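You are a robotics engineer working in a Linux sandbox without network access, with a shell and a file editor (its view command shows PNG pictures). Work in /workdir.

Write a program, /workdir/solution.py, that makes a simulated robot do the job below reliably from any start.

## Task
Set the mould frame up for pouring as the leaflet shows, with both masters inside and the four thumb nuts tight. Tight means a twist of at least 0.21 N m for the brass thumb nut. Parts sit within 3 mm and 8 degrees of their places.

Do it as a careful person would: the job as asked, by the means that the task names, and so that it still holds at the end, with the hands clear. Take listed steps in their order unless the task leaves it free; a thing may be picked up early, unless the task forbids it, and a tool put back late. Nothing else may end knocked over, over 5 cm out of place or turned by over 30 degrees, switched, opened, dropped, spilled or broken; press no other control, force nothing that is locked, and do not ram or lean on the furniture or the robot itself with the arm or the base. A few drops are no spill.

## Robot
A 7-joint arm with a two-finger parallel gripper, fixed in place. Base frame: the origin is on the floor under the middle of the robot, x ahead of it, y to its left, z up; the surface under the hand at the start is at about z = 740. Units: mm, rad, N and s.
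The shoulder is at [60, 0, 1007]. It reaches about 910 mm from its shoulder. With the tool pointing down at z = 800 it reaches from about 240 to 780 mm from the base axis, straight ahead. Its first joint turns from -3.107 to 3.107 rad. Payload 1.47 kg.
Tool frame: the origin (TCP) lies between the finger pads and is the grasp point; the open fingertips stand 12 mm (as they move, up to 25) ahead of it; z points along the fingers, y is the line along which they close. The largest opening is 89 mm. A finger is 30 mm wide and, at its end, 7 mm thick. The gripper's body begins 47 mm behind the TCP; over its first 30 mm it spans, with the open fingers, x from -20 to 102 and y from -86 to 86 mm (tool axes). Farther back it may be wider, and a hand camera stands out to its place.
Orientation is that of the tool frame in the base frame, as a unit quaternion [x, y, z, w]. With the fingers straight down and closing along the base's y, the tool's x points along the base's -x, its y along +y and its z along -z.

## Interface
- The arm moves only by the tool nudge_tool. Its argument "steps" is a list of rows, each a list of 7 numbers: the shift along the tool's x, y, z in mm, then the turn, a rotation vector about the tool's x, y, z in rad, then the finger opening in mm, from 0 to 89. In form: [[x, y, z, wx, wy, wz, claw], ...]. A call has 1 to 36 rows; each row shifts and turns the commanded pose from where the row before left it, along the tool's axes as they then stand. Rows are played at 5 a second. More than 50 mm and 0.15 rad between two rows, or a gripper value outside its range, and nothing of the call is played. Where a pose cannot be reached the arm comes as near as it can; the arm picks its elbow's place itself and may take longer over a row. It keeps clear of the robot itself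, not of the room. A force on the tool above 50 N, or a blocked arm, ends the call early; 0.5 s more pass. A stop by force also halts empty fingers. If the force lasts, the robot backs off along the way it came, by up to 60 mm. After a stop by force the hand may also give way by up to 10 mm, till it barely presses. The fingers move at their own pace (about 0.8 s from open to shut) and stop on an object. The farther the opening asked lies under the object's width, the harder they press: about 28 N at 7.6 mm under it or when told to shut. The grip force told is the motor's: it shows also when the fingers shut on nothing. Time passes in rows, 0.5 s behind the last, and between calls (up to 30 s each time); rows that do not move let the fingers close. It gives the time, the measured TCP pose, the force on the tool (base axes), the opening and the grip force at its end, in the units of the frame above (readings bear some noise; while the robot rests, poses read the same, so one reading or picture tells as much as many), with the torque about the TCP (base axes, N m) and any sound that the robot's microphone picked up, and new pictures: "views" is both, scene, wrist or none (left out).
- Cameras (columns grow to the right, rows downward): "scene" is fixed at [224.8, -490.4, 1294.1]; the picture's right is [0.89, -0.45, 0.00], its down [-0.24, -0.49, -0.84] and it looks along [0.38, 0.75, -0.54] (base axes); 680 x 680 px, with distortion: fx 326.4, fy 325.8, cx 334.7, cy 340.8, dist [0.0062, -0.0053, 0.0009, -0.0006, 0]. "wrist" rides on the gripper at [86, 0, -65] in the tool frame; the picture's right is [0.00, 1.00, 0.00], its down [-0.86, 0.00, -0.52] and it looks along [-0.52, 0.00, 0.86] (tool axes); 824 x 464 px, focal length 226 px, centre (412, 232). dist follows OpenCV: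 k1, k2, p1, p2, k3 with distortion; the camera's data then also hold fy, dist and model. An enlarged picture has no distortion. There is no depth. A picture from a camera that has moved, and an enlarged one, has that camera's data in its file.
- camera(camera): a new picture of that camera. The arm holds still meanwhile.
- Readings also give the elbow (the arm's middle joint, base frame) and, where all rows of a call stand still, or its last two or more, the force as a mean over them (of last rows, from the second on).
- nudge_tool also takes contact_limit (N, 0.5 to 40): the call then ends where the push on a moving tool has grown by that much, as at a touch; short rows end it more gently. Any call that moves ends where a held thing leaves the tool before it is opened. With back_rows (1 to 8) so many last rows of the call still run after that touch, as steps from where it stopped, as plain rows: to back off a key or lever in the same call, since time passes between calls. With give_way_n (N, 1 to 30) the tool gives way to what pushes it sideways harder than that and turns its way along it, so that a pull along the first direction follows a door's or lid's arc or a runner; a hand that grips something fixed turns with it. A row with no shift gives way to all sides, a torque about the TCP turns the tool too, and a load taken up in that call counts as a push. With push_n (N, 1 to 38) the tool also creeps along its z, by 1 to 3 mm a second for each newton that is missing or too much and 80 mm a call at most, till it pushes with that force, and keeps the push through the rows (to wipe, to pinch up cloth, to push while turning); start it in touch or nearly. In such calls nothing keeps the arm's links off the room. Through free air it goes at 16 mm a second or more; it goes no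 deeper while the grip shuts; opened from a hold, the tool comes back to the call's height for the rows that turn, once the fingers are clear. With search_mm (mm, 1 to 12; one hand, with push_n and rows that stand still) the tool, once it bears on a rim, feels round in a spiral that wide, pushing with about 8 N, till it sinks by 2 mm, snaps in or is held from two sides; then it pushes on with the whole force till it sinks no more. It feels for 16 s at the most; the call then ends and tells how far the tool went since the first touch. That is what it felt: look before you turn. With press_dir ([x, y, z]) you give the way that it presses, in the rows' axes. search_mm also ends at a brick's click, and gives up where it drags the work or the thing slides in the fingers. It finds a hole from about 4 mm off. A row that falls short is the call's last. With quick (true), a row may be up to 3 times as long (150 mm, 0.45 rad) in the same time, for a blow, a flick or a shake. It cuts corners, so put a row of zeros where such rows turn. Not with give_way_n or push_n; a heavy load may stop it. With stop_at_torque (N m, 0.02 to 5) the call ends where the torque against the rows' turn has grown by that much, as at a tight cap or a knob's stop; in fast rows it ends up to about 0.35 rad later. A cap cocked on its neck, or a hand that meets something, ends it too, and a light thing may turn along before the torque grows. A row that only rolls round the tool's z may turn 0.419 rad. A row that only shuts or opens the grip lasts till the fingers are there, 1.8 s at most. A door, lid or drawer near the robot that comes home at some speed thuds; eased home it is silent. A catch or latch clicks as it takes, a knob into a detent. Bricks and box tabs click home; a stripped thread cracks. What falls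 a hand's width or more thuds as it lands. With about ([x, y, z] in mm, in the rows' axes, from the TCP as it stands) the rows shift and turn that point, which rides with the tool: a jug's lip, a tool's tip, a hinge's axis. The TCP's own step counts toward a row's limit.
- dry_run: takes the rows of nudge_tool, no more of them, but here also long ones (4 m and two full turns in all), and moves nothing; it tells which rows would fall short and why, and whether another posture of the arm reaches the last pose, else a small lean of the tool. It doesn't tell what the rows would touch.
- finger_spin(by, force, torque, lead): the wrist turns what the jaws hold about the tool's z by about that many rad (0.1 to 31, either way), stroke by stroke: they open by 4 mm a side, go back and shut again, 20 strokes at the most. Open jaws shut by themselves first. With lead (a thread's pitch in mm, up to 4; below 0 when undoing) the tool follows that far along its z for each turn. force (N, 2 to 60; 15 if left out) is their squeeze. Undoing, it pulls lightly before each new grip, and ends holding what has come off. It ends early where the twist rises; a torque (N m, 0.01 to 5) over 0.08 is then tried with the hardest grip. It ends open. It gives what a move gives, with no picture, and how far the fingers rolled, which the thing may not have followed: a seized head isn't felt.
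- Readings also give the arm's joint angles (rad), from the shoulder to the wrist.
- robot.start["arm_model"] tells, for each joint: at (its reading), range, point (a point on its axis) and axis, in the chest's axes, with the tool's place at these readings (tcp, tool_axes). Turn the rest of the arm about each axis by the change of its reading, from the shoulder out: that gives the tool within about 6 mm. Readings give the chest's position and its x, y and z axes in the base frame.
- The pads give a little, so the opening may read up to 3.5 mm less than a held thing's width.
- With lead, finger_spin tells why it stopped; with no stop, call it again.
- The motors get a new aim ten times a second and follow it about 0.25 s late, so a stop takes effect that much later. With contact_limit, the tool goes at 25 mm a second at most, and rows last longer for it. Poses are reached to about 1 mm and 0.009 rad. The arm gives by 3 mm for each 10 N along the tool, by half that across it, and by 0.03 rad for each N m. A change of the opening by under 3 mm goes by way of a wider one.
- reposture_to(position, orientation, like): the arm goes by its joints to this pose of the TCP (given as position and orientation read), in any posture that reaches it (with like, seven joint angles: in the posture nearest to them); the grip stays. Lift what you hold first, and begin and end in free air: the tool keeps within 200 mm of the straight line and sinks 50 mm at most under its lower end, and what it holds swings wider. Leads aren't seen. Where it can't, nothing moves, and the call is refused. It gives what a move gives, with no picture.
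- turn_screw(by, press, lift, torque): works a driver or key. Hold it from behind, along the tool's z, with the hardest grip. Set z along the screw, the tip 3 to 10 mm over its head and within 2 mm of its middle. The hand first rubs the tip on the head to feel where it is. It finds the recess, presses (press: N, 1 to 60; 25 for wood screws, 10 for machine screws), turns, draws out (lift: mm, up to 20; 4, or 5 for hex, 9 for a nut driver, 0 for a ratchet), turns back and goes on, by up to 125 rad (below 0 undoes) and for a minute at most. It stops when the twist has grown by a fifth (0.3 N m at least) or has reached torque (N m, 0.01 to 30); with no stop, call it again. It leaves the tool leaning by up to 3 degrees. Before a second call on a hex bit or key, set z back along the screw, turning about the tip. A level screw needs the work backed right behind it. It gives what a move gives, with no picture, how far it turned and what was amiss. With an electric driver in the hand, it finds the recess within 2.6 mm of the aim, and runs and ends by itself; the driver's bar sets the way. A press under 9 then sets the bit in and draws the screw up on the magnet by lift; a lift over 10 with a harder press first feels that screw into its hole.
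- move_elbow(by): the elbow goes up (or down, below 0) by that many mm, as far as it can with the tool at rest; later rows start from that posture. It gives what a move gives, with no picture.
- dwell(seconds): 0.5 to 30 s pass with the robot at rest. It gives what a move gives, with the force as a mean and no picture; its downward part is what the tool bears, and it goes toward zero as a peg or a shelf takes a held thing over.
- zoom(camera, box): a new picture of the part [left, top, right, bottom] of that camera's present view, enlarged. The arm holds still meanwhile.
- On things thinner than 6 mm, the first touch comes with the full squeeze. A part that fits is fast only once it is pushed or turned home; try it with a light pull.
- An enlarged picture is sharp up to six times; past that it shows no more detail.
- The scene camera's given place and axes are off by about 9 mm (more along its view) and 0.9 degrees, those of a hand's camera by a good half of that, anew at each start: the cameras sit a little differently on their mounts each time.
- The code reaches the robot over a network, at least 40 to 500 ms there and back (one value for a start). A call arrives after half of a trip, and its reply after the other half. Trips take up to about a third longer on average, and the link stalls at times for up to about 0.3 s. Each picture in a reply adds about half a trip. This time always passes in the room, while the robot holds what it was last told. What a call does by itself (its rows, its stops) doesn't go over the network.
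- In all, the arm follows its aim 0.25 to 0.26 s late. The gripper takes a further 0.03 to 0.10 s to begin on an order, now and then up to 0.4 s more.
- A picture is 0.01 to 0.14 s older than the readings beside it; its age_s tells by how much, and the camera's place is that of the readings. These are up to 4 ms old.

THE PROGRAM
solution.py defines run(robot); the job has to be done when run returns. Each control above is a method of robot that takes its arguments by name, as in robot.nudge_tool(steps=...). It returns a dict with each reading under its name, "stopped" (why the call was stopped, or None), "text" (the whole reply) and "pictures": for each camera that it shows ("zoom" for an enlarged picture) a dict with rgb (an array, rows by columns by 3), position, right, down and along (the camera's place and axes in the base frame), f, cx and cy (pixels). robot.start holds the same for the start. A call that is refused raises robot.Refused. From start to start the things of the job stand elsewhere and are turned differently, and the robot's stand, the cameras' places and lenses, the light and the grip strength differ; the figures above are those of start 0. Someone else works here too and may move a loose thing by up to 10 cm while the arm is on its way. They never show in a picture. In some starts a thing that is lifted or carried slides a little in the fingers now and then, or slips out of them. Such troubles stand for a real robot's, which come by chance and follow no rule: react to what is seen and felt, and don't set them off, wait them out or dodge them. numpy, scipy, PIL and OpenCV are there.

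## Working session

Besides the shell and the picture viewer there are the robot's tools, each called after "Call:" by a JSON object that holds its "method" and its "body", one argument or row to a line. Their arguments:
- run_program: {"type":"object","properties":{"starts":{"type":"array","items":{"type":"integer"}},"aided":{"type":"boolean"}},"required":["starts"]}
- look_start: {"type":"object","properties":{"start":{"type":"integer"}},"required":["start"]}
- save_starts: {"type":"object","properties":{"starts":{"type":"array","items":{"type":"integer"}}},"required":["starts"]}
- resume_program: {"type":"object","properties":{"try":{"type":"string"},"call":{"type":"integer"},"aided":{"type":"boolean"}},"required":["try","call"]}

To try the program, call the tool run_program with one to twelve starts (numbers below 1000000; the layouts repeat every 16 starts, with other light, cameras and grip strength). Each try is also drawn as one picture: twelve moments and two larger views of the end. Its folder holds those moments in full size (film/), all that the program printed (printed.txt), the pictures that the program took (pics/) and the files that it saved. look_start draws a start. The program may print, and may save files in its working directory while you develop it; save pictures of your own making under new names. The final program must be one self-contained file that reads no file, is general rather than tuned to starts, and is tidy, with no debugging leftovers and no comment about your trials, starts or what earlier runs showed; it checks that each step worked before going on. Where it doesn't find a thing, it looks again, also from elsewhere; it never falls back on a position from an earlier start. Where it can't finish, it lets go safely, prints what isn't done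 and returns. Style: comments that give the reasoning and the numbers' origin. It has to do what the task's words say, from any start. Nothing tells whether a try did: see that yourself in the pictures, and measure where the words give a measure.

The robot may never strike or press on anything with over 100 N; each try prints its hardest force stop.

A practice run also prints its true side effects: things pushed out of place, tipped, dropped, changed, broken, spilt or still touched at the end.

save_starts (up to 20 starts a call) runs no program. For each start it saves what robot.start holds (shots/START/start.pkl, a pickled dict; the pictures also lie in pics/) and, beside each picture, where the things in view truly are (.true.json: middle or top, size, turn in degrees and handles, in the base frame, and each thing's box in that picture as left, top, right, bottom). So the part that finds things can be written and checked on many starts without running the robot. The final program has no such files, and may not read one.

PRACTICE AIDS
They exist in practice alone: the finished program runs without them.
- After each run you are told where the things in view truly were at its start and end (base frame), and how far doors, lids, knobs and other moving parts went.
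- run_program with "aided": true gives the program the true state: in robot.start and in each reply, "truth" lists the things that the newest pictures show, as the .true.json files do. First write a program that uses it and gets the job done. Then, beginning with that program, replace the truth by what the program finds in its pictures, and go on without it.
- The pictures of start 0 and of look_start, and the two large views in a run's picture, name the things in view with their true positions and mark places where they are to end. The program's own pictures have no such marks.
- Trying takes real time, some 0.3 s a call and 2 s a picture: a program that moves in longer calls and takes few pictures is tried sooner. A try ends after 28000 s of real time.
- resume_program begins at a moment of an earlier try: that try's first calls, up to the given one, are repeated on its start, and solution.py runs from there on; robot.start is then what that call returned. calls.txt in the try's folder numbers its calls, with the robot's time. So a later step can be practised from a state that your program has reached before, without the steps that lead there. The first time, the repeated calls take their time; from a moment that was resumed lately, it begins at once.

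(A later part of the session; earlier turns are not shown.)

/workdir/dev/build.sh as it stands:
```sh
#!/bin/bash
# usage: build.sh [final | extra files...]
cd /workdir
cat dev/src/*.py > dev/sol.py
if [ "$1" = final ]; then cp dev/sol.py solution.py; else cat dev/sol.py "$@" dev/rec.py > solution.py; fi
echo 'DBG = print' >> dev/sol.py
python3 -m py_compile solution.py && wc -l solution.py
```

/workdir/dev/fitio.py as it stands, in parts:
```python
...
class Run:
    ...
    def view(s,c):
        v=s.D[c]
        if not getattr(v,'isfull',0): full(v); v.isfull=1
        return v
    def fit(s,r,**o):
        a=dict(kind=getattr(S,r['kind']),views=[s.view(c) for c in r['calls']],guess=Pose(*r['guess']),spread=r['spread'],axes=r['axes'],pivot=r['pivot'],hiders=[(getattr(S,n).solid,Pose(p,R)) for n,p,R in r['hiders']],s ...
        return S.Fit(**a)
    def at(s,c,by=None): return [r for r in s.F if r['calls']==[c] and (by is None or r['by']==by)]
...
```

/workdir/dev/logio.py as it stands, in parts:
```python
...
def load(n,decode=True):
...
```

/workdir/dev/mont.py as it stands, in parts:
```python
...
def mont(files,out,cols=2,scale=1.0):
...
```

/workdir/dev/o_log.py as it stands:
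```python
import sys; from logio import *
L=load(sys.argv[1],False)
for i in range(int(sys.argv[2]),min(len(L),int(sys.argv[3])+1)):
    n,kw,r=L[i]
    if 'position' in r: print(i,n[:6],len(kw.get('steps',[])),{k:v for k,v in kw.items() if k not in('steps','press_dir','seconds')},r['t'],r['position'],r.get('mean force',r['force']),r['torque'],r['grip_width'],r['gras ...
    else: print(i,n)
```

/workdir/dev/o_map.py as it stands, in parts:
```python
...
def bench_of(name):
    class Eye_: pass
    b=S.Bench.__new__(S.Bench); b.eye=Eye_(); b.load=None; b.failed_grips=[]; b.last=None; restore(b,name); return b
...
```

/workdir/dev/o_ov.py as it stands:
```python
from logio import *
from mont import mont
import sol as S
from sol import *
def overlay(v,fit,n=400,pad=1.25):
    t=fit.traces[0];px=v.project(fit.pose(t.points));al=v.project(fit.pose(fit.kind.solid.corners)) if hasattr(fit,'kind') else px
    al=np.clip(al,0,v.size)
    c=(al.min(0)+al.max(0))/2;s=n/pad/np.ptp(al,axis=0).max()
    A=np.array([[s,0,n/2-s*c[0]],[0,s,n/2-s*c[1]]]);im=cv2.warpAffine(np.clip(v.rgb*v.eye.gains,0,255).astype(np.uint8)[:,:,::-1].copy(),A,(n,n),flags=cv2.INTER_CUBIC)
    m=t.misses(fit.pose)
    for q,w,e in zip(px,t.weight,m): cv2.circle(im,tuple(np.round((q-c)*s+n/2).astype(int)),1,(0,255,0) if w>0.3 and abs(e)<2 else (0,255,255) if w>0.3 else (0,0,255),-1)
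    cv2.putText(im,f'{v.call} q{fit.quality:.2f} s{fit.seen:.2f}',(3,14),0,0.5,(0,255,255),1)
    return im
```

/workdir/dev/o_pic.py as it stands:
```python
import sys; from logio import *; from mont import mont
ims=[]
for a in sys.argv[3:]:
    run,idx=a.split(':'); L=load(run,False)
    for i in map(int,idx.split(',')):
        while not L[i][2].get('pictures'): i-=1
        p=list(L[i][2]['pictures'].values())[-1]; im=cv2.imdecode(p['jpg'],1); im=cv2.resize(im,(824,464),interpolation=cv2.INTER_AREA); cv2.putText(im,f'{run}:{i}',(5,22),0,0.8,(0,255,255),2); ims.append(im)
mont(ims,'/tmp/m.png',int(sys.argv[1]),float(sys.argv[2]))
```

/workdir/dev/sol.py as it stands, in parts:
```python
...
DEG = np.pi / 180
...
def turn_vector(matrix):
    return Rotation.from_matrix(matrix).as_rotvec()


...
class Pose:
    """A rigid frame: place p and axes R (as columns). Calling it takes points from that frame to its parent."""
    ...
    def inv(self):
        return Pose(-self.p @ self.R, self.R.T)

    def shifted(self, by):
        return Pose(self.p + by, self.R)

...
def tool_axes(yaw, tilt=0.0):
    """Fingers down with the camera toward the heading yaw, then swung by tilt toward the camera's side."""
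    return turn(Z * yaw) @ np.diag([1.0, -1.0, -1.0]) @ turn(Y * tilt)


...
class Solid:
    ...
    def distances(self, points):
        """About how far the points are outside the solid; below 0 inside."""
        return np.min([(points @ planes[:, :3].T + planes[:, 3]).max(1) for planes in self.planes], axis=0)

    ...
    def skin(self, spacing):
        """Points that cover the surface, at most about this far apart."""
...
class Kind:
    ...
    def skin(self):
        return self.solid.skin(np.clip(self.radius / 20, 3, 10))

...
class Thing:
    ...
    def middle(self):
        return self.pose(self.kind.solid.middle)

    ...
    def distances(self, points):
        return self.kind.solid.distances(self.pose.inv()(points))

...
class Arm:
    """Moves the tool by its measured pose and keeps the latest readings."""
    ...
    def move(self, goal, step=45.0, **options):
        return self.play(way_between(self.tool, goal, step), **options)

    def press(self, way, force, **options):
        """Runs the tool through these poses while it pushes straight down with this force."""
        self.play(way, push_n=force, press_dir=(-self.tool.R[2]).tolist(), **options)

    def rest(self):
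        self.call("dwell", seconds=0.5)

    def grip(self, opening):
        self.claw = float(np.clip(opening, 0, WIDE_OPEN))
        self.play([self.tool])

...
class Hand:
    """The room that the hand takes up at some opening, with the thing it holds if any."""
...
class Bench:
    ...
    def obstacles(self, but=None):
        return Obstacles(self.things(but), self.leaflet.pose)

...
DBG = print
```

```bash
cd /workdir/dev; export OMP_NUM_THREADS=1; python3 o_log.py 37_45 146 152; python3 o_log.py 37_45 228 236; python3 o_map.py 37_45:state230; cp /tmp/m.png /tmp/m1.png; python3 - <<'E'
from logio import *
L=load('37_45',False)
print([i for i in range(0,270) if L[i][0]=='camera'])
for i in (231,232,233,234,235): print(i,L[i][1].get('steps')[:8],L[i][2]['joint angles'],L[i][2]['elbow'],L[i][2]['orientation'])
E
```

```text
146 move_e 0 {'by': 150} 182.9 [345.4, -136.2, 880.5] [-0.7, 0.0, 0.0] [-0.02, 0.01, 0.0] 88.8 0.1  
147 nudge_ 15 {} 186.5 [338.1, -12.8, 885.3] [-0.8, -0.1, 0.2] [-0.04, -0.01, -0.01] 28.2 0.1  
148 nudge_ 4 {} 187.8 [337.4, -15.0, 796.2] [-0.2, -0.9, -0.1] [0.02, -0.02, 0.03] 28.2 0.2  
149 dwell 0 {} 188.9 [337.6, -14.9, 796.7] [-0.31, -0.13, -0.09] [-0.01, -0.04, -0.02] 28.2 0.1  
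150 zoom
151 nudge_ 5 {'contact_limit': 4} 190.3 [338.7, -15.2, 790.3] [-1.0, 1.0, -0.3] [0.0, 0.02, 0.02] 28.2 0.0 stopped in row 3: the force on the tool passed its limit at  
152 nudge_ 1 {} 192.3 [338.7, -15.2, 790.4] [0.04, 0.06, -0.08] [-0.01, 0.01, 0.0] 32.4 0.0  
228 nudge_ 2 {} 296.3 [376.5, -115.2, 899.6] [-0.1, 0.0, -0.1] [0.0, 0.01, 0.0] 19.3 0.1  
229 dwell 0 {} 297.5 [376.2, -114.9, 899.2] [0.09, 0.07, 0.29] [-0.02, -0.02, -0.02] 19.3 0.1  
230 zoom
231 nudge_ 9 {} 300.1 [630.6, -413.1, 884.5] [0.5, -1.3, 0.4] [0.01, 0.01, 0.04] 28.4 0.1  
232 nudge_ 15 {'contact_limit': 4} 301.6 [630.8, -412.1, 873.7] [-0.6, 0.3, -0.2] [0.03, -0.02, -0.02] 28.4 0.1 stopped in row 4: the force on the tool changed by as much a 
233 nudge_ 1 {} 302.9 [631.6, -411.8, 873.9] [-0.09, 0.04, -0.23] [-0.01, 0.03, 0.01] 32.4 0.0  
234 nudge_ 1 {} 303.6 [631.4, -411.6, 884.7] [-0.5, -0.1, -0.4] [0.01, -0.02, 0.03] 32.4 0.1  
235 nudge_ 17 {} 307.7 [451.6, 226.4, 963.1] [-0.6, 0.7, -0.6] [-0.02, 0.01, -0.02] 88.8 0.0  ['heard: thud']
236 dwell 0 {} 308.7 [451.9, 225.5, 963.2] [-0.07, 0.27, -0.17] [0.03, 0.03, 0.0] 88.8 0.0  
37_45:state230 base in leaflet [-112.3    24.36    0.57] leaf [ 550.84 -106.63  740.  ] -0.18553112773728633 base yaw -89.71255015001117
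[3, 10, 15, 36, 42, 48, 52, 55, 58, 61, 118, 121, 124, 127, 131, 156, 159, 162, 165, 170, 237, 241, 245, 248, 251, 254, 257, 260, 264, 268]
231 [[6.80333, 42.73347, 3.20569, -0.01168, -0.0279, -0.0513, 28.0], [4.6982, 42.98911, 3.54612, -0.00501, -0.02841, -0.06141, 28.0], [2.15371, 43.1815, 3.66478, 0.00061, -0.0281, -0.06912, 28.0], [-0.7318, 43.23289, 3.61849, 0.00542, -0.02717, -0.07509, 28.0], [-3.87815, 43.07885, 3.44729, 0.00957, -0.02577, -0.07979, 28.0], [-7.21573, 42.66771, 3.17977, 0.01318, -0.02401, -0.08355, 28.0], [-10.6811, 41.95924, 2.83679, 0.01631, -0.02193, -0.0866, 28.0], [-14.21443, 40.92356, 2.43381, 0.019, -0.01961, -0.0891, 28.0]] [-0.611, 1.035, -0.047, 0.702, 0.047, 1.408, -1.864] [288.1, -162.0, 1112.1] [0.819, 0.574, 0.002, -0.003]
232 [[0.09312, -0.04509, 4.95663, -0.00017, -0.00045, 6e-05, 28.0], [0.09534, -0.04596, 4.95658, -0.00017, -0.00045, 6e-05, 28.0], [0.09756, -0.04682, 4.95653, -0.00017, -0.00045, 6e-05, 28.0], [0.09977, -0.04769, 4.95648, -0.00017, -0.00045, 6e-05, 28.0], [0.10199, -0.04856, 4.95642, -0.00017, -0.00045, 6e-05, 28.0], [0.10421, -0.04943, 4.95637, -0.00017, -0.00045, 6e-05, 28.0], [0.10643, -0.0503, 4.95631, -0.00017, -0.00045, 6e-05, 28.0], [0.10864, -0.05117, 4.95626, -0.00017, -0.00045, 6e-05, 28.0]] [-0.609, 1.016, -0.045, 0.766, 0.045, 1.358, -1.866] [286.3, -160.1, 1115.4] [0.819, 0.574, 0.003, -0.001]
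233 [[0.0, 0.0, 0.0, 0.0, 0.0, 0.0, 32.4]] [-0.607, 1.019, -0.045, 0.763, 0.045, 1.36, -1.864] [282.6, -158.8, 1117.5] [0.819, 0.574, 0.003, -0.001]
234 [[0.07128, 0.02124, -11.76179, 0.0, 0.0, -0.0, 32.4]] [-0.609, 1.019, -0.045, 0.728, 0.044, 1.393, -1.862] [282.6, -158.8, 1117.5] [0.819, 0.574, 0.003, -0.001]
235 [[31.55295, -22.6673, -4.57332, 0.00032, -0.00029, -0.08601, 89.0], [33.38233, -19.87443, -4.5757, 0.00034, -0.00027, -0.08929, 89.0], [35.02044, -16.82011, -4.57854, 0.00036, -0.00025, -0.0929, 89.0], [36.42876, -13.50045, -4.58191, 0.00038, -0.00023, -0.09686, 89.0], [37.56267, -9.91593, -4.58592, 0.00039, -0.00021, -0.10116, 89.0], [38.37117, -6.07364, -4.59066, 0.0004, -0.00019, -0.10578, 89.0], [38.79722, -1.99017, -4.59625, 0.00041, -0.00017, -0.11067, 89.0], [38.77901, 2.30487, -4.6028, 0.00041, -0.00015, -0.11572, 89.0]] [0.005, -0.058, 0.511, 2.108, 0.028, 1.086, -2.717] [89.0, 25.3, 1303.4] [-0.039, 0.999, -0.002, 0.0]
```

View /tmp/m1.png

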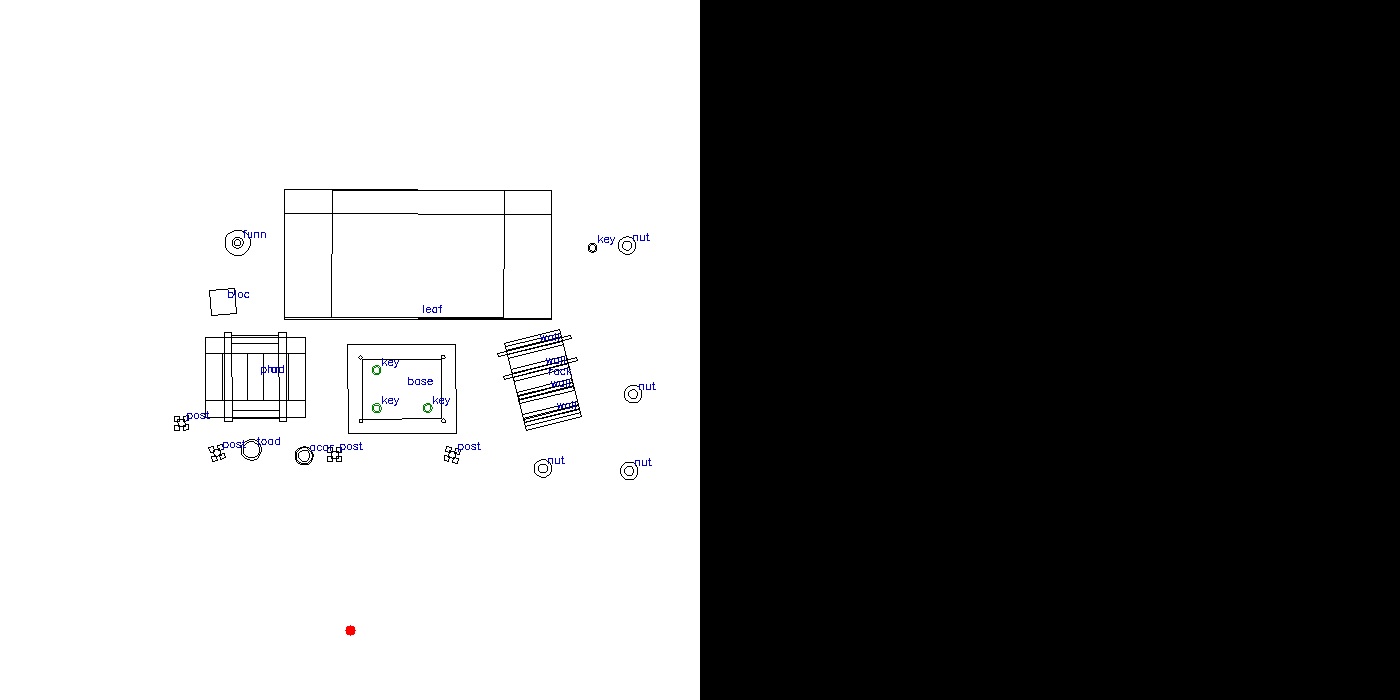

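```bash
cd /workdir/dev; export OMP_NUM_THREADS=1; python3 o_pic.py 2 0.85 37_45:48,61,156,170,237,251
```

```text
(no output)
```

View /tmp/m.png

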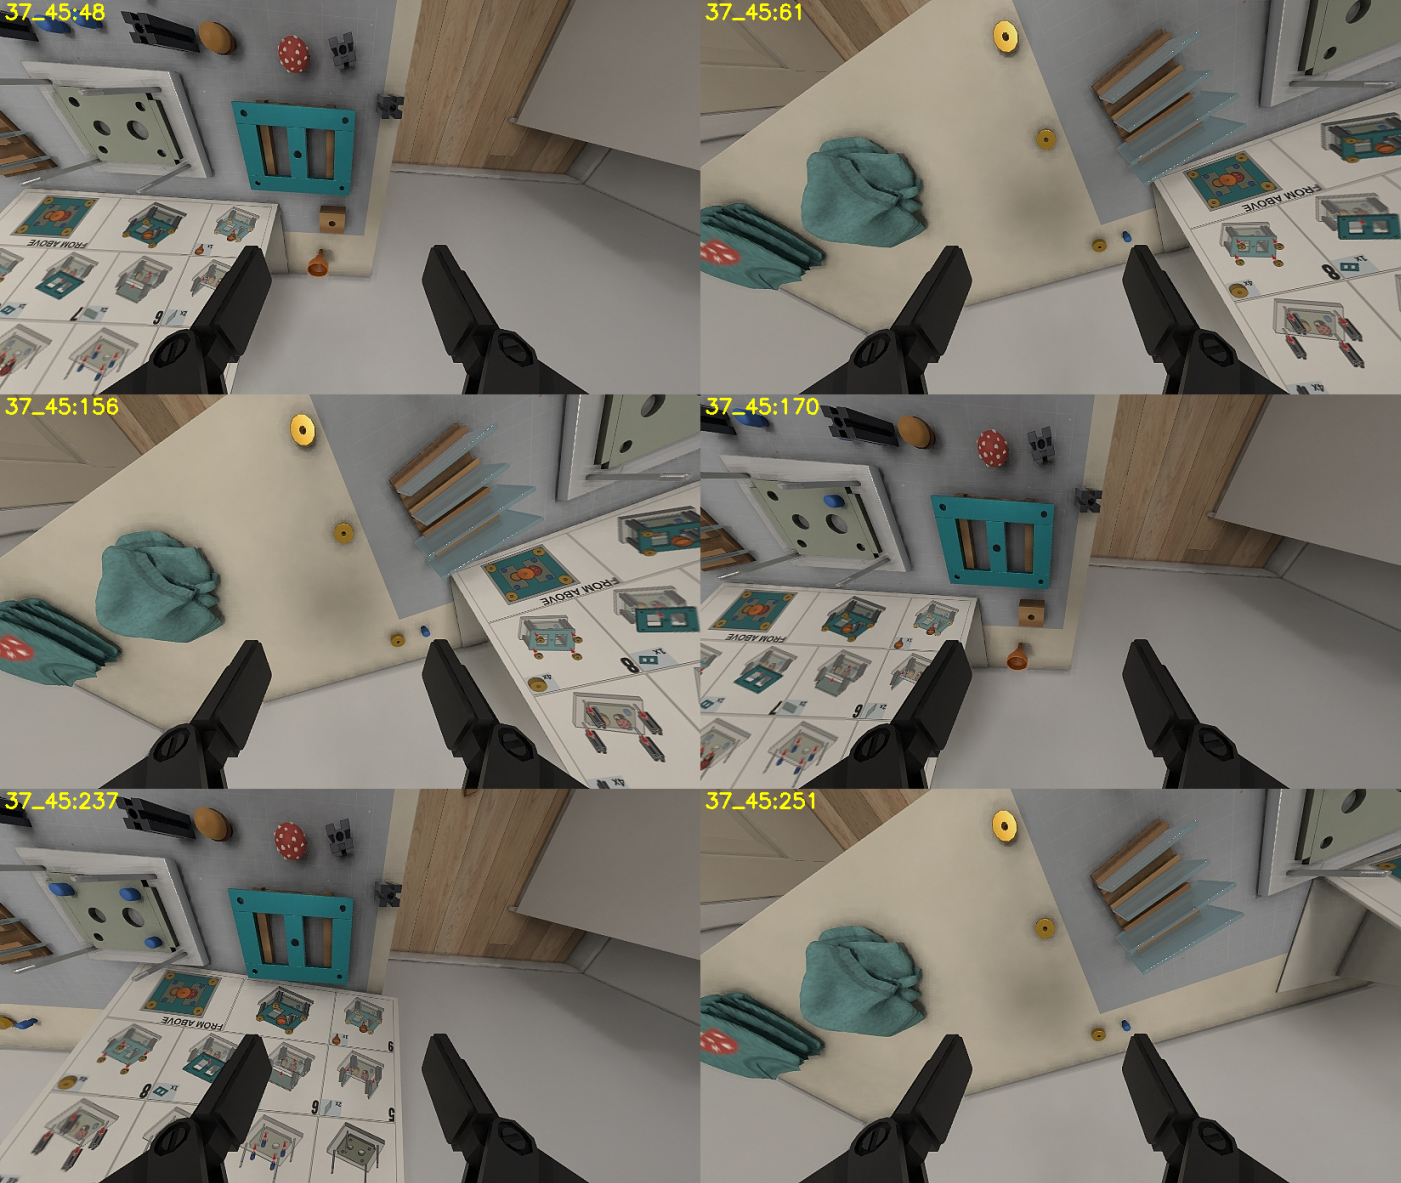

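```bash
cd /workdir/dev; export OMP_NUM_THREADS=1; awk '$1>=412 && $1<=555 || $1>=680 && $1<=704' ../runs/037_start45/out.txt | cut -c1-150;  python3 o_log.py 37_45 428 440 | cut -c1-150; python3 o_pic.py 2 0.6 37_45:425,427,466,468
```

```text
 412    base [ 0.33 -0.14  0.  ] -1 1.0 0.72
 412    sits [ 0.29 -0.41 -1.92] -1.9 0.99 1.0
 412 state 5 t 544.8
 416 toadstool master [343. 155. 762.] seen [ 0.5 -0.3  0. ] 0.56 0.95 w 33 47 tilt 0 0 gap 17.9
 420    width 32.2 [-0.2 -0.2  0.2] [ 0.4  0.1 -0.3] 21.6 [ 0.8 -0.1 -0.3  2.8 -0.1  0.5 -1. ]
 425    base [-0.25 -0.11  0.  ] 2 0.92 0.68
 427    hold [ 0.56 -0.18  0.11] [-0.26  0.05  1.76] 9.0 0.21 0.36 SLID
 432    first [0.1 0.2 7.6]
 462    touch [ 0.5 -0.3  7.3]
 462 TROUBLE the toadstool master finds no way into its place |  32.2
 466    base [ 0.13 -0.02  0.  ] -1 0.94 0.69
 468    hold [-0.15 -0.14 -0.01] [-0.13 -0.16 -0.1 ] -0.0 0.34 0.34 
 474    first [0.7 0.4 7.4]
 504    touch [1.2 0.2 7. ]
 504 TROUBLE the toadstool master finds no way into its place |  32.2
 508    base [0.06 0.25 0.  ] 1 0.92 0.69
 510    hold [-0.21 -0.03 -0.01] [-0.28 -0.06 -0.05] 3.0 0.29 0.32 
 516    first [-0.5 -0.1  7.4]
 546    touch [-0.   0.6  7.3]
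 546 TROUBLE the toadstool master finds no way into its place |  32.2
 550    hold [-0.06 -0.09  0.03] [-0.24 -0.08  0.17] 2.0 0.31 0.29 
 555    first [-0.1  0.3  1.5]
 555    set down 0 [ 400.4 -225.8  763.7] [0.  0.4 1.5] 1 True [-0.2  0.2 -0.4  2.5  0.1  0.6  0.7]
 683 toadstool master [ 400. -226.  762.] seen [-3.5  1.1  0. ] 0.61 1.0 w 33 47 tilt 0 0 gap 21.4
 686    width 32.1 [-0.   0.2  0.3] [-0.   0.1  0.3] 17.0 [-0.5  0.1 -0.1  2.5  0.   0.5  0.6]
 691    base [-0.11 -0.16  0.  ] 0 0.89 0.68
 693    hold [0.16 0.03 0.11] [-0.1   0.13  0.55] -5.0 0.63 0.65 
 697    first [ 0.  -0.3  6.8]
 698    touch 1 [ 0.2 -0.1  3.2]
 699    down [ 0.1 -0.4  0.6] [ 0.  0. -1.] False
 704    base [-0.29  0.01  0.  ] -2 1.0 0.68
 704    sits [ 0.49 -0.78 -0.75] -0.7 0.86 1.0
 704 state 6 t 904.4
428 nudge_ 5 {} 566.9 [439.4, -60.1, 825.9] [-0.1, 0.1, 0.1] [0.02, 0.01, -0.01] 32.2 21.5  
429 nudge_ 4 {'contact_limit': 4} 568.3 [437.4, -59.4, 814.0] [0.0, 0.3, -0.1] [0.01, 0.0, 0.01] 32.2 21.3  
430 nudge_ 1 {} 569.0 [439.0, -60.9, 814.2] [0.3, 0.3, 0.3] [-0.01, 0.03, 0.02] 32.2 21.8  
431 nudge_ 1 {} 569.8 [438.1, -60.5, 813.9] [-0.2, 0.2, 0.5] [-0.01, -0.01, -0.02] 32.2 21.2  
432 nudge_ 6 {'contact_limit': 3} 571.5 [438.5, -60.3, 810.6] [0.0, -0.5, 0.6] [0.0, 0.03, 0.03] 32.2 21.8 stopped in row 5: the force on the tool cha
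433 nudge_ 3 {'push_n': 2.5} 572.6 [438.1, -60.4, 810.6] [-0.7, 0.8, 4.7] [0.05, 0.12, 0.0] 32.2 21.7  
434 nudge_ 3 {'push_n': 2.5} 573.8 [437.8, -60.9, 810.7] [0.88, 2.01, 2.42] [0.09, -0.02, 0.02] 32.2 22.0  
435 nudge_ 3 {'push_n': 2.5} 574.9 [437.9, -60.8, 810.6] [0.4, 1.1, 2.9] [0.02, -0.01, 0.01] 32.2 21.7  
436 nudge_ 3 {'push_n': 2.5} 576.1 [438.4, -60.5, 810.6] [-0.9, 2.3, 3.6] [0.03, 0.08, -0.03] 32.2 21.9  
437 nudge_ 3 {'push_n': 2.5} 577.3 [438.2, -60.5, 810.7] [-0.8, 0.8, 3.4] [0.01, 0.05, -0.01] 32.2 21.6  
438 nudge_ 3 {'push_n': 2.5} 578.4 [438.4, -60.6, 810.6] [-1.1, 2.2, 2.4] [0.07, 0.07, -0.01] 32.2 21.4  
439 nudge_ 3 {'push_n': 2.5} 579.6 [438.7, -60.5, 810.6] [0.3, 0.9, 3.2] [0.04, 0.03, 0.02] 32.2 21.1  
440 nudge_ 3 {'push_n': 2.5} 580.7 [437.7, -60.9, 810.6] [-0.5, 3.0, 1.9] [0.08, -0.01, 0.02] 32.2 21.9  
```

View /tmp/m.png

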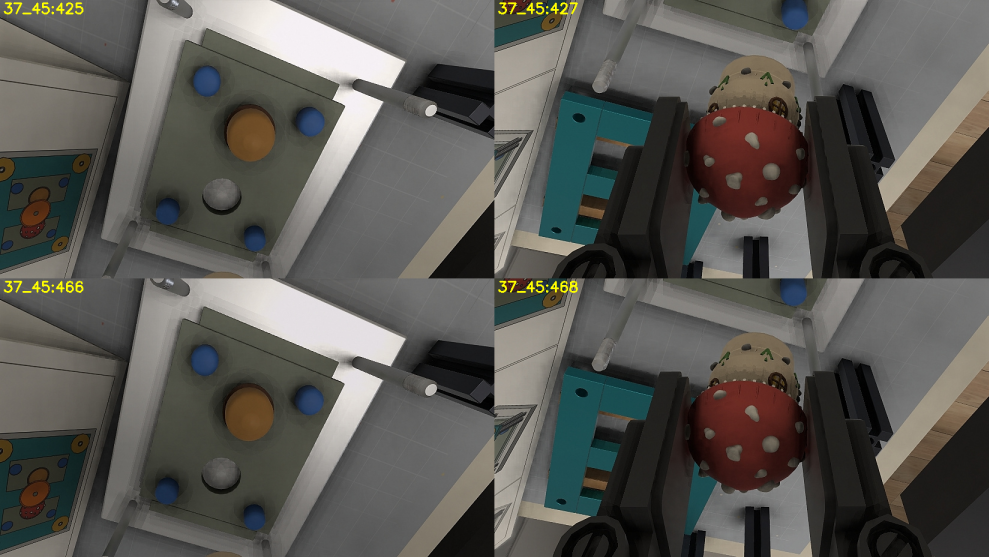

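```bash
cd /workdir/dev; export OMP_NUM_THREADS=1; awk '$1>=200 && $1<=256' ../runs/037_start40/out.txt | cut -c1-150; python3 o_log.py 37_45 829 835 | cut -c1-170;  python3 o_log.py 37_45 976 980 | cut -c1-170; python3 o_log.py 37_45 996 1001 | cut -c1-170; python3 o_log.py 37_45 1149 1156 | cut -c1-170;  python3 o_log.py 37_45 1296 1301 | cut -c1-170; python3 o_pic.py 2 0.7 37_45:871,877,979,999,1152,1296; cat fitio.py
```

```text
 200    down [ 0.  -0.4  1.1] [-1.  0.  0.] False
 201    down [-0.  -0.3 -0.1] [-1.  0. -0.] False
 206    base [0.17 0.21 0.  ] 0 0.99 0.74
 206    sits [ 0.85 -0.11 -1.25] -1.3 0.97 1.0
 206 state 5 t 335.2
 210 toadstool master [381. 171. 762.] seen [-0.2  0.3  0. ] 0.7 1.0 w 33 47 tilt 0 0 gap 25.0
 214    width 31.8 [0.  0.1 0. ] [-0.1  0.4 -0.2] 21.9 [ 0.1  0.   0.4  2.6 -0.   0.5 -0. ]
 219    base [ 0.01 -0.33  0.  ] 2 0.95 0.7
 221    hold [ 0.57 -0.3   0.13] [ 0.06 -0.1   1.17] 0.0 0.28 0.32 
 226    first [0.2 0.6 7.1]
 231    touch 5 [-0.7  0.9  6.3]
 232    down [-0.5  1.2  5.9] [-1.  1.  1.] True
 233    down [1.2 1.8 4.8] [ 0. -0.  8.] False
 235    down [2.2 3.6 2.5] [1. 1. 7.] False
 237    down [-0.1  0.9  2.6] [1. 2. 7.] False
 239    down [0.4 1.4 2.3] [-0. -0.  9.] False
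 241    down [-0.4  0.2  2.4] [-1.  1.  9.] False
 243    down [-0.2  0.5  2.3] [-0.  0.  7.] False
 245    down [-0.4  0.3  2.4] [1. 2. 7.] False
 247    down [-0.   0.6  2.2] [-1.  0.  8.] False
 252    base [-0.04  0.03  0.  ] -2 0.99 0.68
 252    sits [ 0.03  0.38 -7.25] -7.2 0.26 1.0
 255    felt top [ 0.9 -0.9 -5.5] [ 0.  -0.2 -0.2] False
 255 TROUBLE the toadstool master does not sit in its place |  1.7
829 zoom
830 nudge_ 6 {'contact_limit': 4} 1074.3 [399.5, -317.2, 809.4] [0.1, -0.4, 0.5] [-0.03, -0.01, 0.01] 19.5 0.0  
831 nudge_ 1 {} 1075.4 [400.0, -317.6, 810.6] [0.16, -0.55, 0.83] [0.01, 0.0, 0.02] 5.1 26.3  
832 nudge_ 4 {'contact_limit': 6} 1076.8 [399.5, -317.5, 829.8] [-0.2, 0.1, 0.0] [0.02, 0.02, 0.01] 5.1 26.6  
833 nudge_ 4 {} 1078.6 [399.0, -317.4, 923.4] [0.3, -0.1, -1.0] [0.0, -0.01, -0.02] 0.1 20.6 stopped in row 4: the held thing left the tool; the commande 
834 nudge_ 1 {} 1079.6 [399.0, -317.4, 923.4] [-0.39, -0.03, 0.15] [0.0, 0.01, 0.0] 10.8 0.1  
835 nudge_ 1 {} 1080.6 [399.0, -317.4, 923.4] [0.3, 0.19, 0.04] [-0.02, 0.02, 0.01] 14.8 0.0  
976 nudge_ 10 {} 1275.4 [398.1, -292.6, 882.1] [0.9, -0.3, -0.1] [-0.02, 0.02, -0.04] 72.9 0.0  
977 nudge_ 4 {} 1277.1 [400.2, -293.5, 799.1] [2.7, -0.7, 4.3] [0.08, -0.01, -0.07] 76.7 1.9  
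978 dwell 0 {} 1278.2 [399.9, -293.2, 799.3] [1.81, -0.69, 4.31] [0.1, 0.01, -0.07] 76.7 1.8  
979 zoom
980 nudge_ 4 {} 1279.7 [398.3, -292.2, 880.1] [-0.5, 0.6, 0.4] [0.03, 0.0, 0.01] 73.3 0.1  
996 nudge_ 2 {} 1300.4 [373.9, -266.3, 883.1] [0.0, -0.2, 0.5] [0.04, -0.01, -0.01] 73.3 0.0  
997 nudge_ 4 {} 1301.8 [375.5, -264.9, 795.9] [0.5, -1.0, -0.4] [0.0, 0.01, 0.0] 73.3 0.1  
998 dwell 0 {} 1302.8 [375.3, -264.8, 796.3] [0.15, -0.08, -0.16] [0.0, 0.0, 0.01] 73.3 0.1  
999 zoom
1000 nudge_ 5 {'contact_limit': 4} 1304.8 [375.0, -265.9, 777.9] [-0.3, 0.9, 1.1] [0.02, -0.05, 0.03] 73.6 0.6 stopped in row 5: the force on the tool changed by as much 
1001 nudge_ 1 {} 1305.8 [374.5, -266.4, 777.9] [0.0, 0.14, 0.04] [0.01, 0.01, 0.02] 77.6 0.1  
1149 nudge_ 13 {} 1512.0 [390.2, -328.9, 883.2] [0.1, -0.2, 0.4] [-0.03, -0.01, -0.01] 72.4 0.2  
1150 nudge_ 4 {} 1513.4 [391.4, -330.4, 795.6] [0.2, 0.6, 0.8] [0.02, 0.02, -0.01] 72.4 0.1  
1151 dwell 0 {} 1514.4 [391.0, -330.0, 795.5] [-0.05, 0.2, -0.22] [0.03, -0.03, 0.01] 72.4 0.1  
1152 zoom
1153 nudge_ 3 {'contact_limit': 4} 1515.7 [392.3, -329.3, 783.8] [-1.2, 0.2, -0.3] [0.0, -0.01, 0.0] 72.4 0.0  
1154 nudge_ 1 {} 1521.3 [392.6, -329.7, 785.0] [0.74, -0.27, 2.34] [0.0, -0.07, 0.03] 63.9 28.5  
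1155 nudge_ 1 {} 1522.3 [392.0, -328.9, 783.8] [0.42, 0.05, 0.93] [0.0, -0.01, 0.05] 72.7 0.1  
1156 nudge_ 1 {} 1523.5 [392.0, -329.0, 783.8] [0.09, -0.15, -0.06] [-0.03, 0.03, 0.0] 77.1 0.0  
1296 zoom
1297 nudge_ 2 {'contact_limit': 4} 1716.0 [393.0, -341.8, 784.1] [0.4, -0.3, 0.4] [0.0, -0.01, 0.01] 72.5 0.1  
1298 nudge_ 1 {} 1716.7 [394.1, -342.7, 783.3] [0.9, 0.4, 0.9] [0.0, 0.0, 0.04] 72.5 0.0  
1299 nudge_ 1 {} 1722.3 [394.1, -342.8, 783.5] [0.29, -0.1, 0.92] [0.03, 0.0, -0.01] 64.3 27.8  
1300 nudge_ 1 {} 1723.2 [394.1, -342.8, 783.5] [0.05, 0.11, 0.14] [-0.01, -0.04, -0.01] 72.9 0.0  
1301 nudge_ 1 {} 1724.2 [394.1, -342.8, 783.6] [-0.17, 0.15, -0.03] [0.0, 0.03, -0.03] 76.9 0.0  
from o_ov import *
class Run:
    def __init__(s,run):
        s.eye,V,s.L=views(run,S,False); s.base,s.leaf=calib(run,s.eye,S); s.D={v.call:v for v in V}; s.F=[]
        f=open(rundir(run)+'/fits.pkl','rb')
        while True:
            try: s.F.append(pickle.load(f))
            except EOFError: break
    def view(s,c):
        v=s.D[c]
        if not getattr(v,'isfull',0): full(v); v.isfull=1
        return v
    def fit(s,r,**o):
        a=dict(kind=getattr(S,r['kind']),views=[s.view(c) for c in r['calls']],guess=Pose(*r['guess']),spread=r['spread'],axes=r['axes'],pivot=r['pivot'],hiders=[(getattr(S,n).solid,Pose(p,R)) for n,p,R in r['hiders']],shifts=r['shifts']); a.update(o)
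        return S.Fit(**a)
    def at(s,c,by=None): return [r for r in s.F if r['calls']==[c] and (by is None or r['by']==by)]
if __name__=='__main__':
    import sys; ims=[]
    for a in sys.argv[3:]:
        run,idx=a.split(':'); R=Run(run)
        for i in idx.split(','):
            c,_,k=i.partition('.'); r=R.at(int(c))[int(k or 0)]; f=R.fit(r); print(a[:5],i,r['by'],r['kind'],f.pose.p-r['guess'][0],round(f.quality,2),'was',r['pose'][0]-r['guess'][0],round(r['quality'],2))
            ims.append(overlay(R.view(int(c)),f,int(sys.argv[2]),1.1))
    mont(ims,'/tmp/m.png',int(sys.argv[1]))
```

View /tmp/m.png

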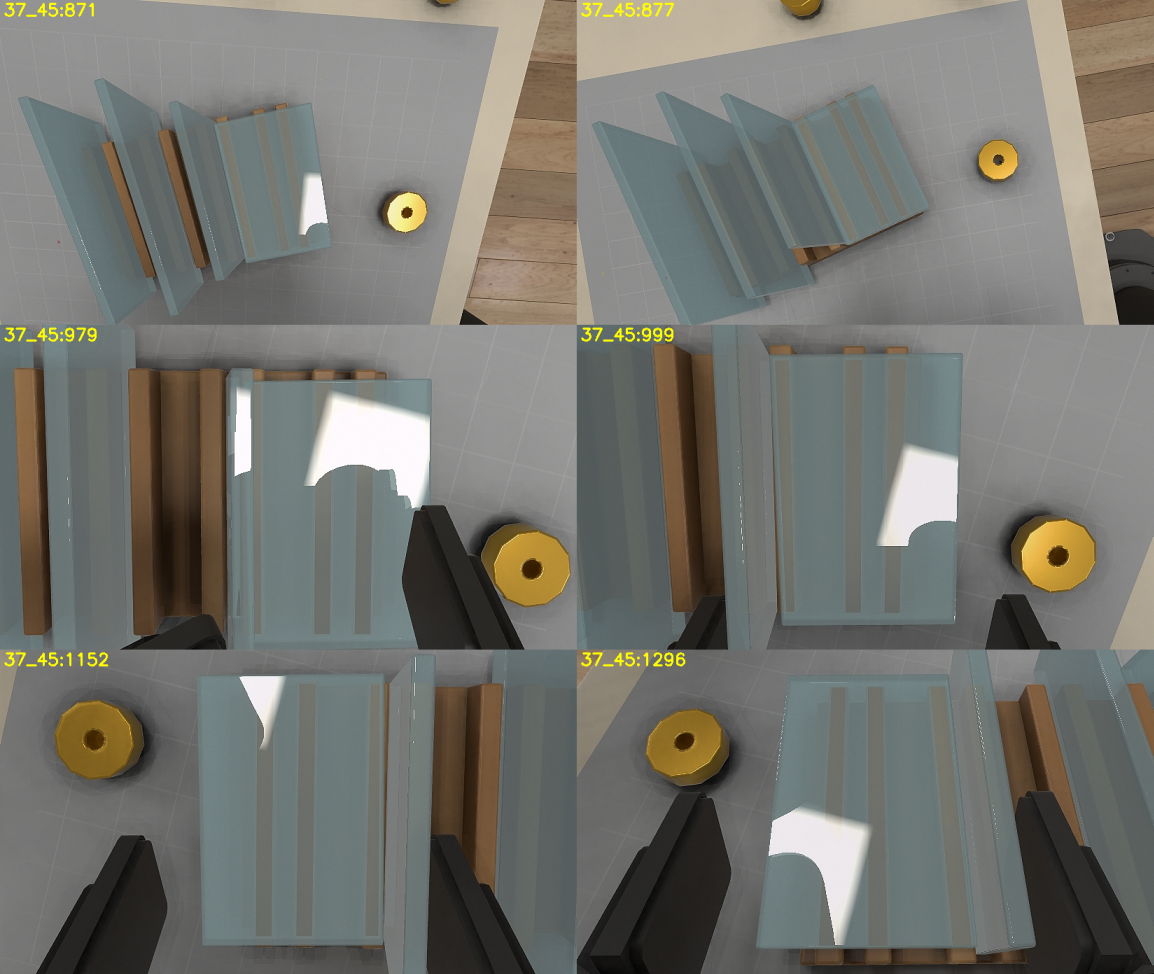

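```bash
cd /workdir/dev; export OMP_NUM_THREADS=1; cat > /tmp/a.py <<'E'
import sys; sys.path.insert(0,'/workdir/dev')
from o_map import *
from fitio import Run
from scipy.spatial.transform import Rotation
np.set_printoptions(suppress=True,precision=1,linewidth=180)
L=load('37_45',False)
def tool(i): r=L[i][2]; return Pose(r['position'],Rotation.from_quat(r['orientation']).as_matrix())
b=bench_of('037_start45/state145.pkl')
key=[t for t in b.loose if t.kind is S.KEY and abs(t.middle[1]+14)<5][0]
o=b.obstacles(key); h=S.Hand(28)
for t in o.things:
    d=h.distances(tool(151).inv()(t.skin)); 
    if d.min()<15: print(t.kind.name,t.middle,t.pose.yaw/DEG,d.min(),tool(151).inv()(t.skin)[d.argmin()])
print('yaw',tool(151).yaw/DEG, L[151][2]['stopped'])
b=bench_of('037_start45/state230.pkl'); o=b.obstacles()
for i in (231,232,234):
    t=b.leaflet; d=h.distances(tool(i).inv()(t.skin)); print(i,d.min(),tool(i).inv()(t.skin)[d.argmin()],t.kind.skin[d.argmin()])
ims=[]
for run,c in (('37_45',427),('37_45',468),('37_40',221),('37_45',693)):
    R=Run(run); r=R.at(c)[0]
    for sp in ((1,0.3,3,0.003,0.12,0),(1,0.5,3,0.05,0.12,0)):
        f=R.fit(r,spread=sp); g=Pose(*r['guess'])
        print(run,c,r['axes'].T@(f.pose.p-g.p),S.turn_vector(f.pose.R@g.R.T)@r['axes']*1e3,f.quality)
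    ims.append(overlay(R.view(c),f,400,1.1))
mont(ims,'/tmp/m.png',4)
E
timeout 300 python3 /tmp/a.py; grep -h -A12 "toadstool master \[" ../runs/037_start*/out.txt | grep hold | cut -c1-100
```

```text
mould frame base [438.5 -82.  789.1] -89.75159877355676 3.9832592 [ 26.  -42.2 -47.2]
corner post [335.2  23.8 770. ] -0.14723361325767215 4.027003 [-19.5 -21.4  -9.6]
yaw -57.12938823564327 stopped in row 3: the force on the tool passed its limit at 50 N (the readings are from after the stop); the commanded pose is now the measured one
231 0.0 [107.   -3.7 -56.4] [ 113.5 -204.7  201.6]
232 0.0 [104.   -8.8 -57.1] [ 107.6 -204.7  191.4]
234 0.0 [105.3  -3.6 -56.3] [ 113.5 -204.7  201.6]
37_45 427 [-0.6 -0.1  2. ] [ 0.   8.1 -0. ] 0.3263157894736842
37_45 427 [-0.5  2.8  2.2] [88.8 -5.6 -0. ] 0.711340206185567
37_45 468 [-0.2 -0.1  0. ] [-0.  -3.8 -0. ] 0.3229166666666667
37_45 468 [0.5 2.9 0.3] [ 90.7 -39.5   0. ] 0.673469387755102
37_40 221 [ 0.4 -0.1  1.4] [  0.2 -28.5  -0. ] 0.32978723404255317
37_40 221 [-0.1  3.3  1.7] [109.   -5.7   0. ] 0.6947368421052632
37_45 693 [-0.2  0.1  0.7] [-0.7 -8.  -0. ] 0.6526315789473685
37_45 693 [-0.2 -0.   0.8] [-7.8 -8.8  0. ] 0.6631578947368421
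 221    hold [ 0.57 -0.3   0.13] [ 0.06 -0.1   1.17] 0.0 0.28 0.32 
 317    hold [0.8  0.06 0.02] [1.1  0.04 0.69] -8.0 0.71 0.67 
 339    hold [ 0.15 -0.09  0.1 ] [-0.22 -0.09  0.71] -4.0 0.65 0.7 
 573    hold [0.26 0.01 0.04] [0.26 0.01 0.04] 2.0 0.74 0.74 
 213    hold [ 0.18 -0.13  0.12] [-0.06 -0.13  0.48] -2.0 0.59 0.64 
 450    hold [ 0.28 -0.22  0.03] [ 0.29 -0.22  0.03] -0.0 0.71 0.7 
 256    hold [0.71 0.08 0.12] [0.43 0.08 0.57] -6.0 0.63 0.62 
 502    hold [ 0.4   0.16 -0.31] [ 0.53  0.14 -0.38] 2.0 0.72 0.74 
 269    hold [0.19 0.07 0.06] [0.12 0.08 0.26] -7.0 0.65 0.67 
 506    hold [-0.21  0.09  0.22] [-0.24  0.09  0.26] 2.0 0.7 0.7 
 204    hold [-0.13  0.1   0.02] [-0.21  0.09  0.15] -1.0 0.62 0.6 
 451    hold [-0.04 -0.01 -0.24] [-0.01 -0.03 -0.29] 1.0 0.71 0.7 
 427    hold [ 0.56 -0.18  0.11] [-0.26  0.05  1.76] 9.0 0.21 0.36 SLID
 468    hold [-0.15 -0.14 -0.01] [-0.13 -0.16 -0.1 ] -0.0 0.34 0.34 
 693    hold [0.16 0.03 0.11] [-0.1   0.13  0.55] -5.0 0.63 0.65 
 243    hold [-0.36  0.01 -0.01] [-0.33 -0.04  0.02] -4.0 0.38 0.4 
 480    hold [ 0.11 -0.06  0.34] [ 0.09 -0.06  0.39] 0.0 0.72 0.73 
 233    hold [-0.04 -0.05  0.06] [-0.11 -0.07  0.29] -8.0 0.5 0.51 
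 460    hold [ 0.14 -0.09  0.12] [ 0.13 -0.09  0.13] 2.0 0.7 0.7 
```

View /tmp/m.png

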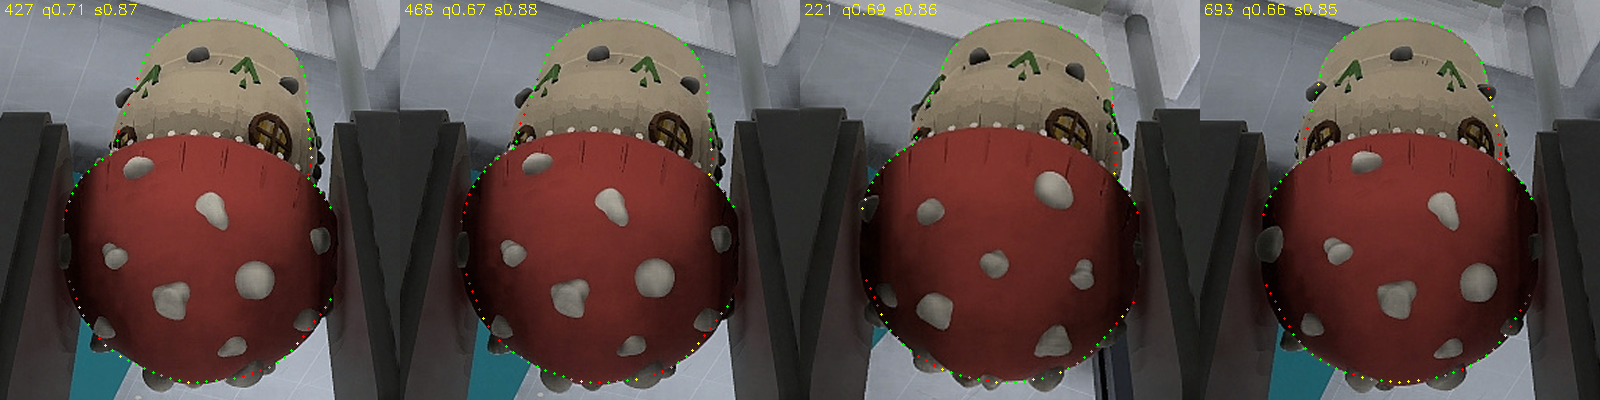

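```bash
cd /workdir/dev; cat t_state.py; cat > t_probe.py <<'E'

def run(robot):
    arm = Arm(robot); arm.claw = 28
    t0 = arm.tool
    def probe(pose, low, tag):
        arm.move(Pose(np.r_[arm.tool.p[:2], pose.p[2]], arm.tool.R)); arm.move(pose, 20); arm.rest(); f0, q0 = arm.force, np.array(arm.reply['torque'])
        st = arm.move(Pose(np.r_[pose.p[:2], low], pose.R), 1.2, contact_limit=3)
        if st:
            arm.press([arm.tool] * 8, 8)
        f, q = arm.force - f0, np.array(arm.reply['torque']) - q0
        at = np.array([-q[1], q[0], 0]) / max(f[2], 1) * 1000
        DBG(tag, bool(st), arm.tool.p.round(1), 'f', f.round(1), 'at', (arm.tool.p + at).round()[:2], 'rod in tool', arm.tool.inv()(np.array([388.5, -17.2, 837])).round(1), arm.width)
    probe(t0, 777, 'same')
    arm.move(t0)
E
cd ..; dev/build.sh dev/t_probe.py
```

```text
def dump(b, name='cal.pkl'):
    import pickle; e=b.eye
    pickle.dump((e.mount.p,e.mount.R,b.base.pose.p,b.base.pose.yaw,b.leaflet.pose.p,b.leaflet.pose.yaw,e.gains,[(t.kind.name,t.pose.p,t.pose.R) for t in b.loose],[(t.kind.name,t.pose.p,t.pose.R) for t in b.fitted],e.offset),open(name,'wb'))
def restore(b, name):
    import pickle; c=pickle.load(open('/workdir/runs/'+name,'rb')); K={k.name:k for k in globals().values() if isinstance(k,Kind)}
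    b.eye.mount=Pose(c[0],c[1]); b.base=Thing(BASE,upright(c[2],c[3])); b.leaflet=Thing(LEAFLET,upright(c[4],c[5])); b.eye.gains=c[6]
    b.loose,b.fitted=[[Thing(K[n],Pose(p,R)) for n,p,R in l] for l in c[7:9]]
    b.stood=[t.pose.p for t in b.loose]+[b.leaflet.pose((-250,s,0)) for s in (-300,300)]
    if len(c)>9: b.eye.offsets=[c[9]]*30
def brief(arm):
    r=arm.reply
    return ' | '.join(l for l in r['text'].split('\n') if not l.startswith(('chest','elbow','joint','orient','grasp_f')))
def carry_on(robot, name):
    import pickle
    w=Fitter(robot); restore(w.bench,name); c=pickle.load(open('/workdir/runs/'+name,'rb'))
    for i in (c[10] if len(c)>10 else []): w.seats[i].done=True
    return w
def finish(w, n=99):
    for seat in [s for s in w.seats if not s.done][:n]: w.fill(seat)
2340 solution.py
```

Call:
{"method": "resume_program", "body": {
  "try": "037_start45",
  "call": 150
}}

```text
start 45: the program ran to its end; ended at 199 s after 8 calls; force stops 0; side effects: none; picture: runs/038_start45/film.png
truly, at the start (base frame, mm): mould frame base middle [438.0, -82.0, 788.0], turned -90.0 degrees; toadstool master middle [343.0, 155.0, 762.0], turned 66.0 degrees; acorn master middle [334.0, 72.0, 762.0], turned -161.0 degrees; blue register key middle [326.0, -72.0, 751.0], turned 168.0 degrees; blue register key middle [298.0, -6.0, 751.0], turned 18.0 degrees; blue register key middle [333.0, -111.0, 751.0], turned -73.0 degrees; blue register key middle [660.0, -381.0, 751.0], turned -48.0 degrees; slotted corner post middle [385.0, 265.0, 770.0], turned -86.0 degrees; slotted corner post middle [335.0, 24.0, 770.0], turned -179.0 degrees; slotted corner post middle [339.0, 209.0, 770.0], turned 108.0 degrees; slotted corner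 post middle [336.0, -161.0, 770.0], turned 169.0 degrees; short acrylic wall middle [400.0, -318.0, 778.0], turned -75.0 degrees; short acrylic wall middle [436.0, -308.0, 778.0], turned -75.0 degrees; long acrylic wall middle [471.0, -299.0, 778.0], turned -75.0 degrees; long acrylic wall middle [507.0, -290.0, 778.0], turned -75.0 degrees; teal top plate middle [458.0, 149.0, 758.0], turned -90.0 degrees
truly, at the end (base frame, mm): mould frame base middle [438.0, -82.0, 788.0], turned -90.0 degrees; toadstool master middle [343.0, 155.0, 762.0], turned 66.0 degrees; acorn master middle [334.0, 72.0, 762.0], turned -161.0 degrees; blue register key middle [338.0, -15.0, 751.0], turned 171.0 degrees; blue register key middle [409.0, -42.0, 768.0], turned -21.0 degrees; blue register key middle [333.0, -111.0, 751.0], turned -73.0 degrees; blue register key middle [660.0, -381.0, 751.0], turned -48.0 degrees; slotted corner post middle [385.0, 265.0, 770.0], turned -86.0 degrees; slotted corner post middle [335.0, 24.0, 770.0], turned -179.0 degrees; slotted corner post middle [339.0, 209.0, 770.0], turned 108.0 degrees; slotted corner post middle [336.0, -161.0, 770.0], turned 169.0 degrees; short acrylic wall middle [400.0, -318.0, 778.0], turned -75.0 degrees; short acrylic wall middle [436.0, -308.0, 778.0], turned -75.0 degrees; long acrylic wall middle [471.0, -299.0, 778.0], turned -75.0 degrees; long acrylic wall middle [507.0, -290.0, 778.0], turned -75.0 degrees; teal top plate middle [458.0, 149.0, 758.0], turned -90.0 degrees
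0 troubles
```

```bash
cd /workdir; cat runs/038*/out.txt
```

```text
   7 same True [340.1 -15.7 789.5] f [-3.4 -0.1  7.8] at [405. -21.] rod in tool [ 28.4 -40.3 -46.6] 28.5
```

```bash
cd /workdir/dev; cat > t_probe.py <<'E'

def run(robot):
    arm = Arm(robot); arm.claw = 28
    rod = np.array([388.5, -17.2, 837])
    arm.move(arm.tool.shifted(Z * 90)); arm.grip(2)
    for x, y in [(35,-45),(45,-30),(80,-25),(100,-25),(112,0),(88,0),(50,0),(100,25),(80,25),(60,25),(80,45),(45,30),(50,50),(35,45),(28,40),(26,55),(18,62),(18,75),(-18,62),(-26,40),(-35,20),(-40,0)]:
        pose = Pose(rod + Y * np.hypot(x, y) + Z * 45, tool_axes(-np.pi / 2 + np.arctan2(y, x)))
        arm.move(pose); arm.move(pose.shifted(-Z * 70), 20)
        arm.rest(); f0, q0 = arm.force, np.array(arm.reply['torque'])
        st = arm.move(Pose(np.r_[pose.p[:2], 768], pose.R), 1.6, contact_limit=3)
        if st:
            arm.press([arm.tool] * 6, 5)
        f, q = arm.force - f0, np.array(arm.reply['torque']) - q0
        r = (rod - arm.tool.p) / 1000
        DBG((x, y), bool(st), 'f', f.round(1), 'resid', (q - np.cross(r, f)).round(2), 'rod in tool', arm.tool.inv()(rod).round(1), arm.width)
        arm.move(pose, 25)
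E
cd ..; dev/build.sh dev/t_probe.py
```

```text
2342 solution.py
```

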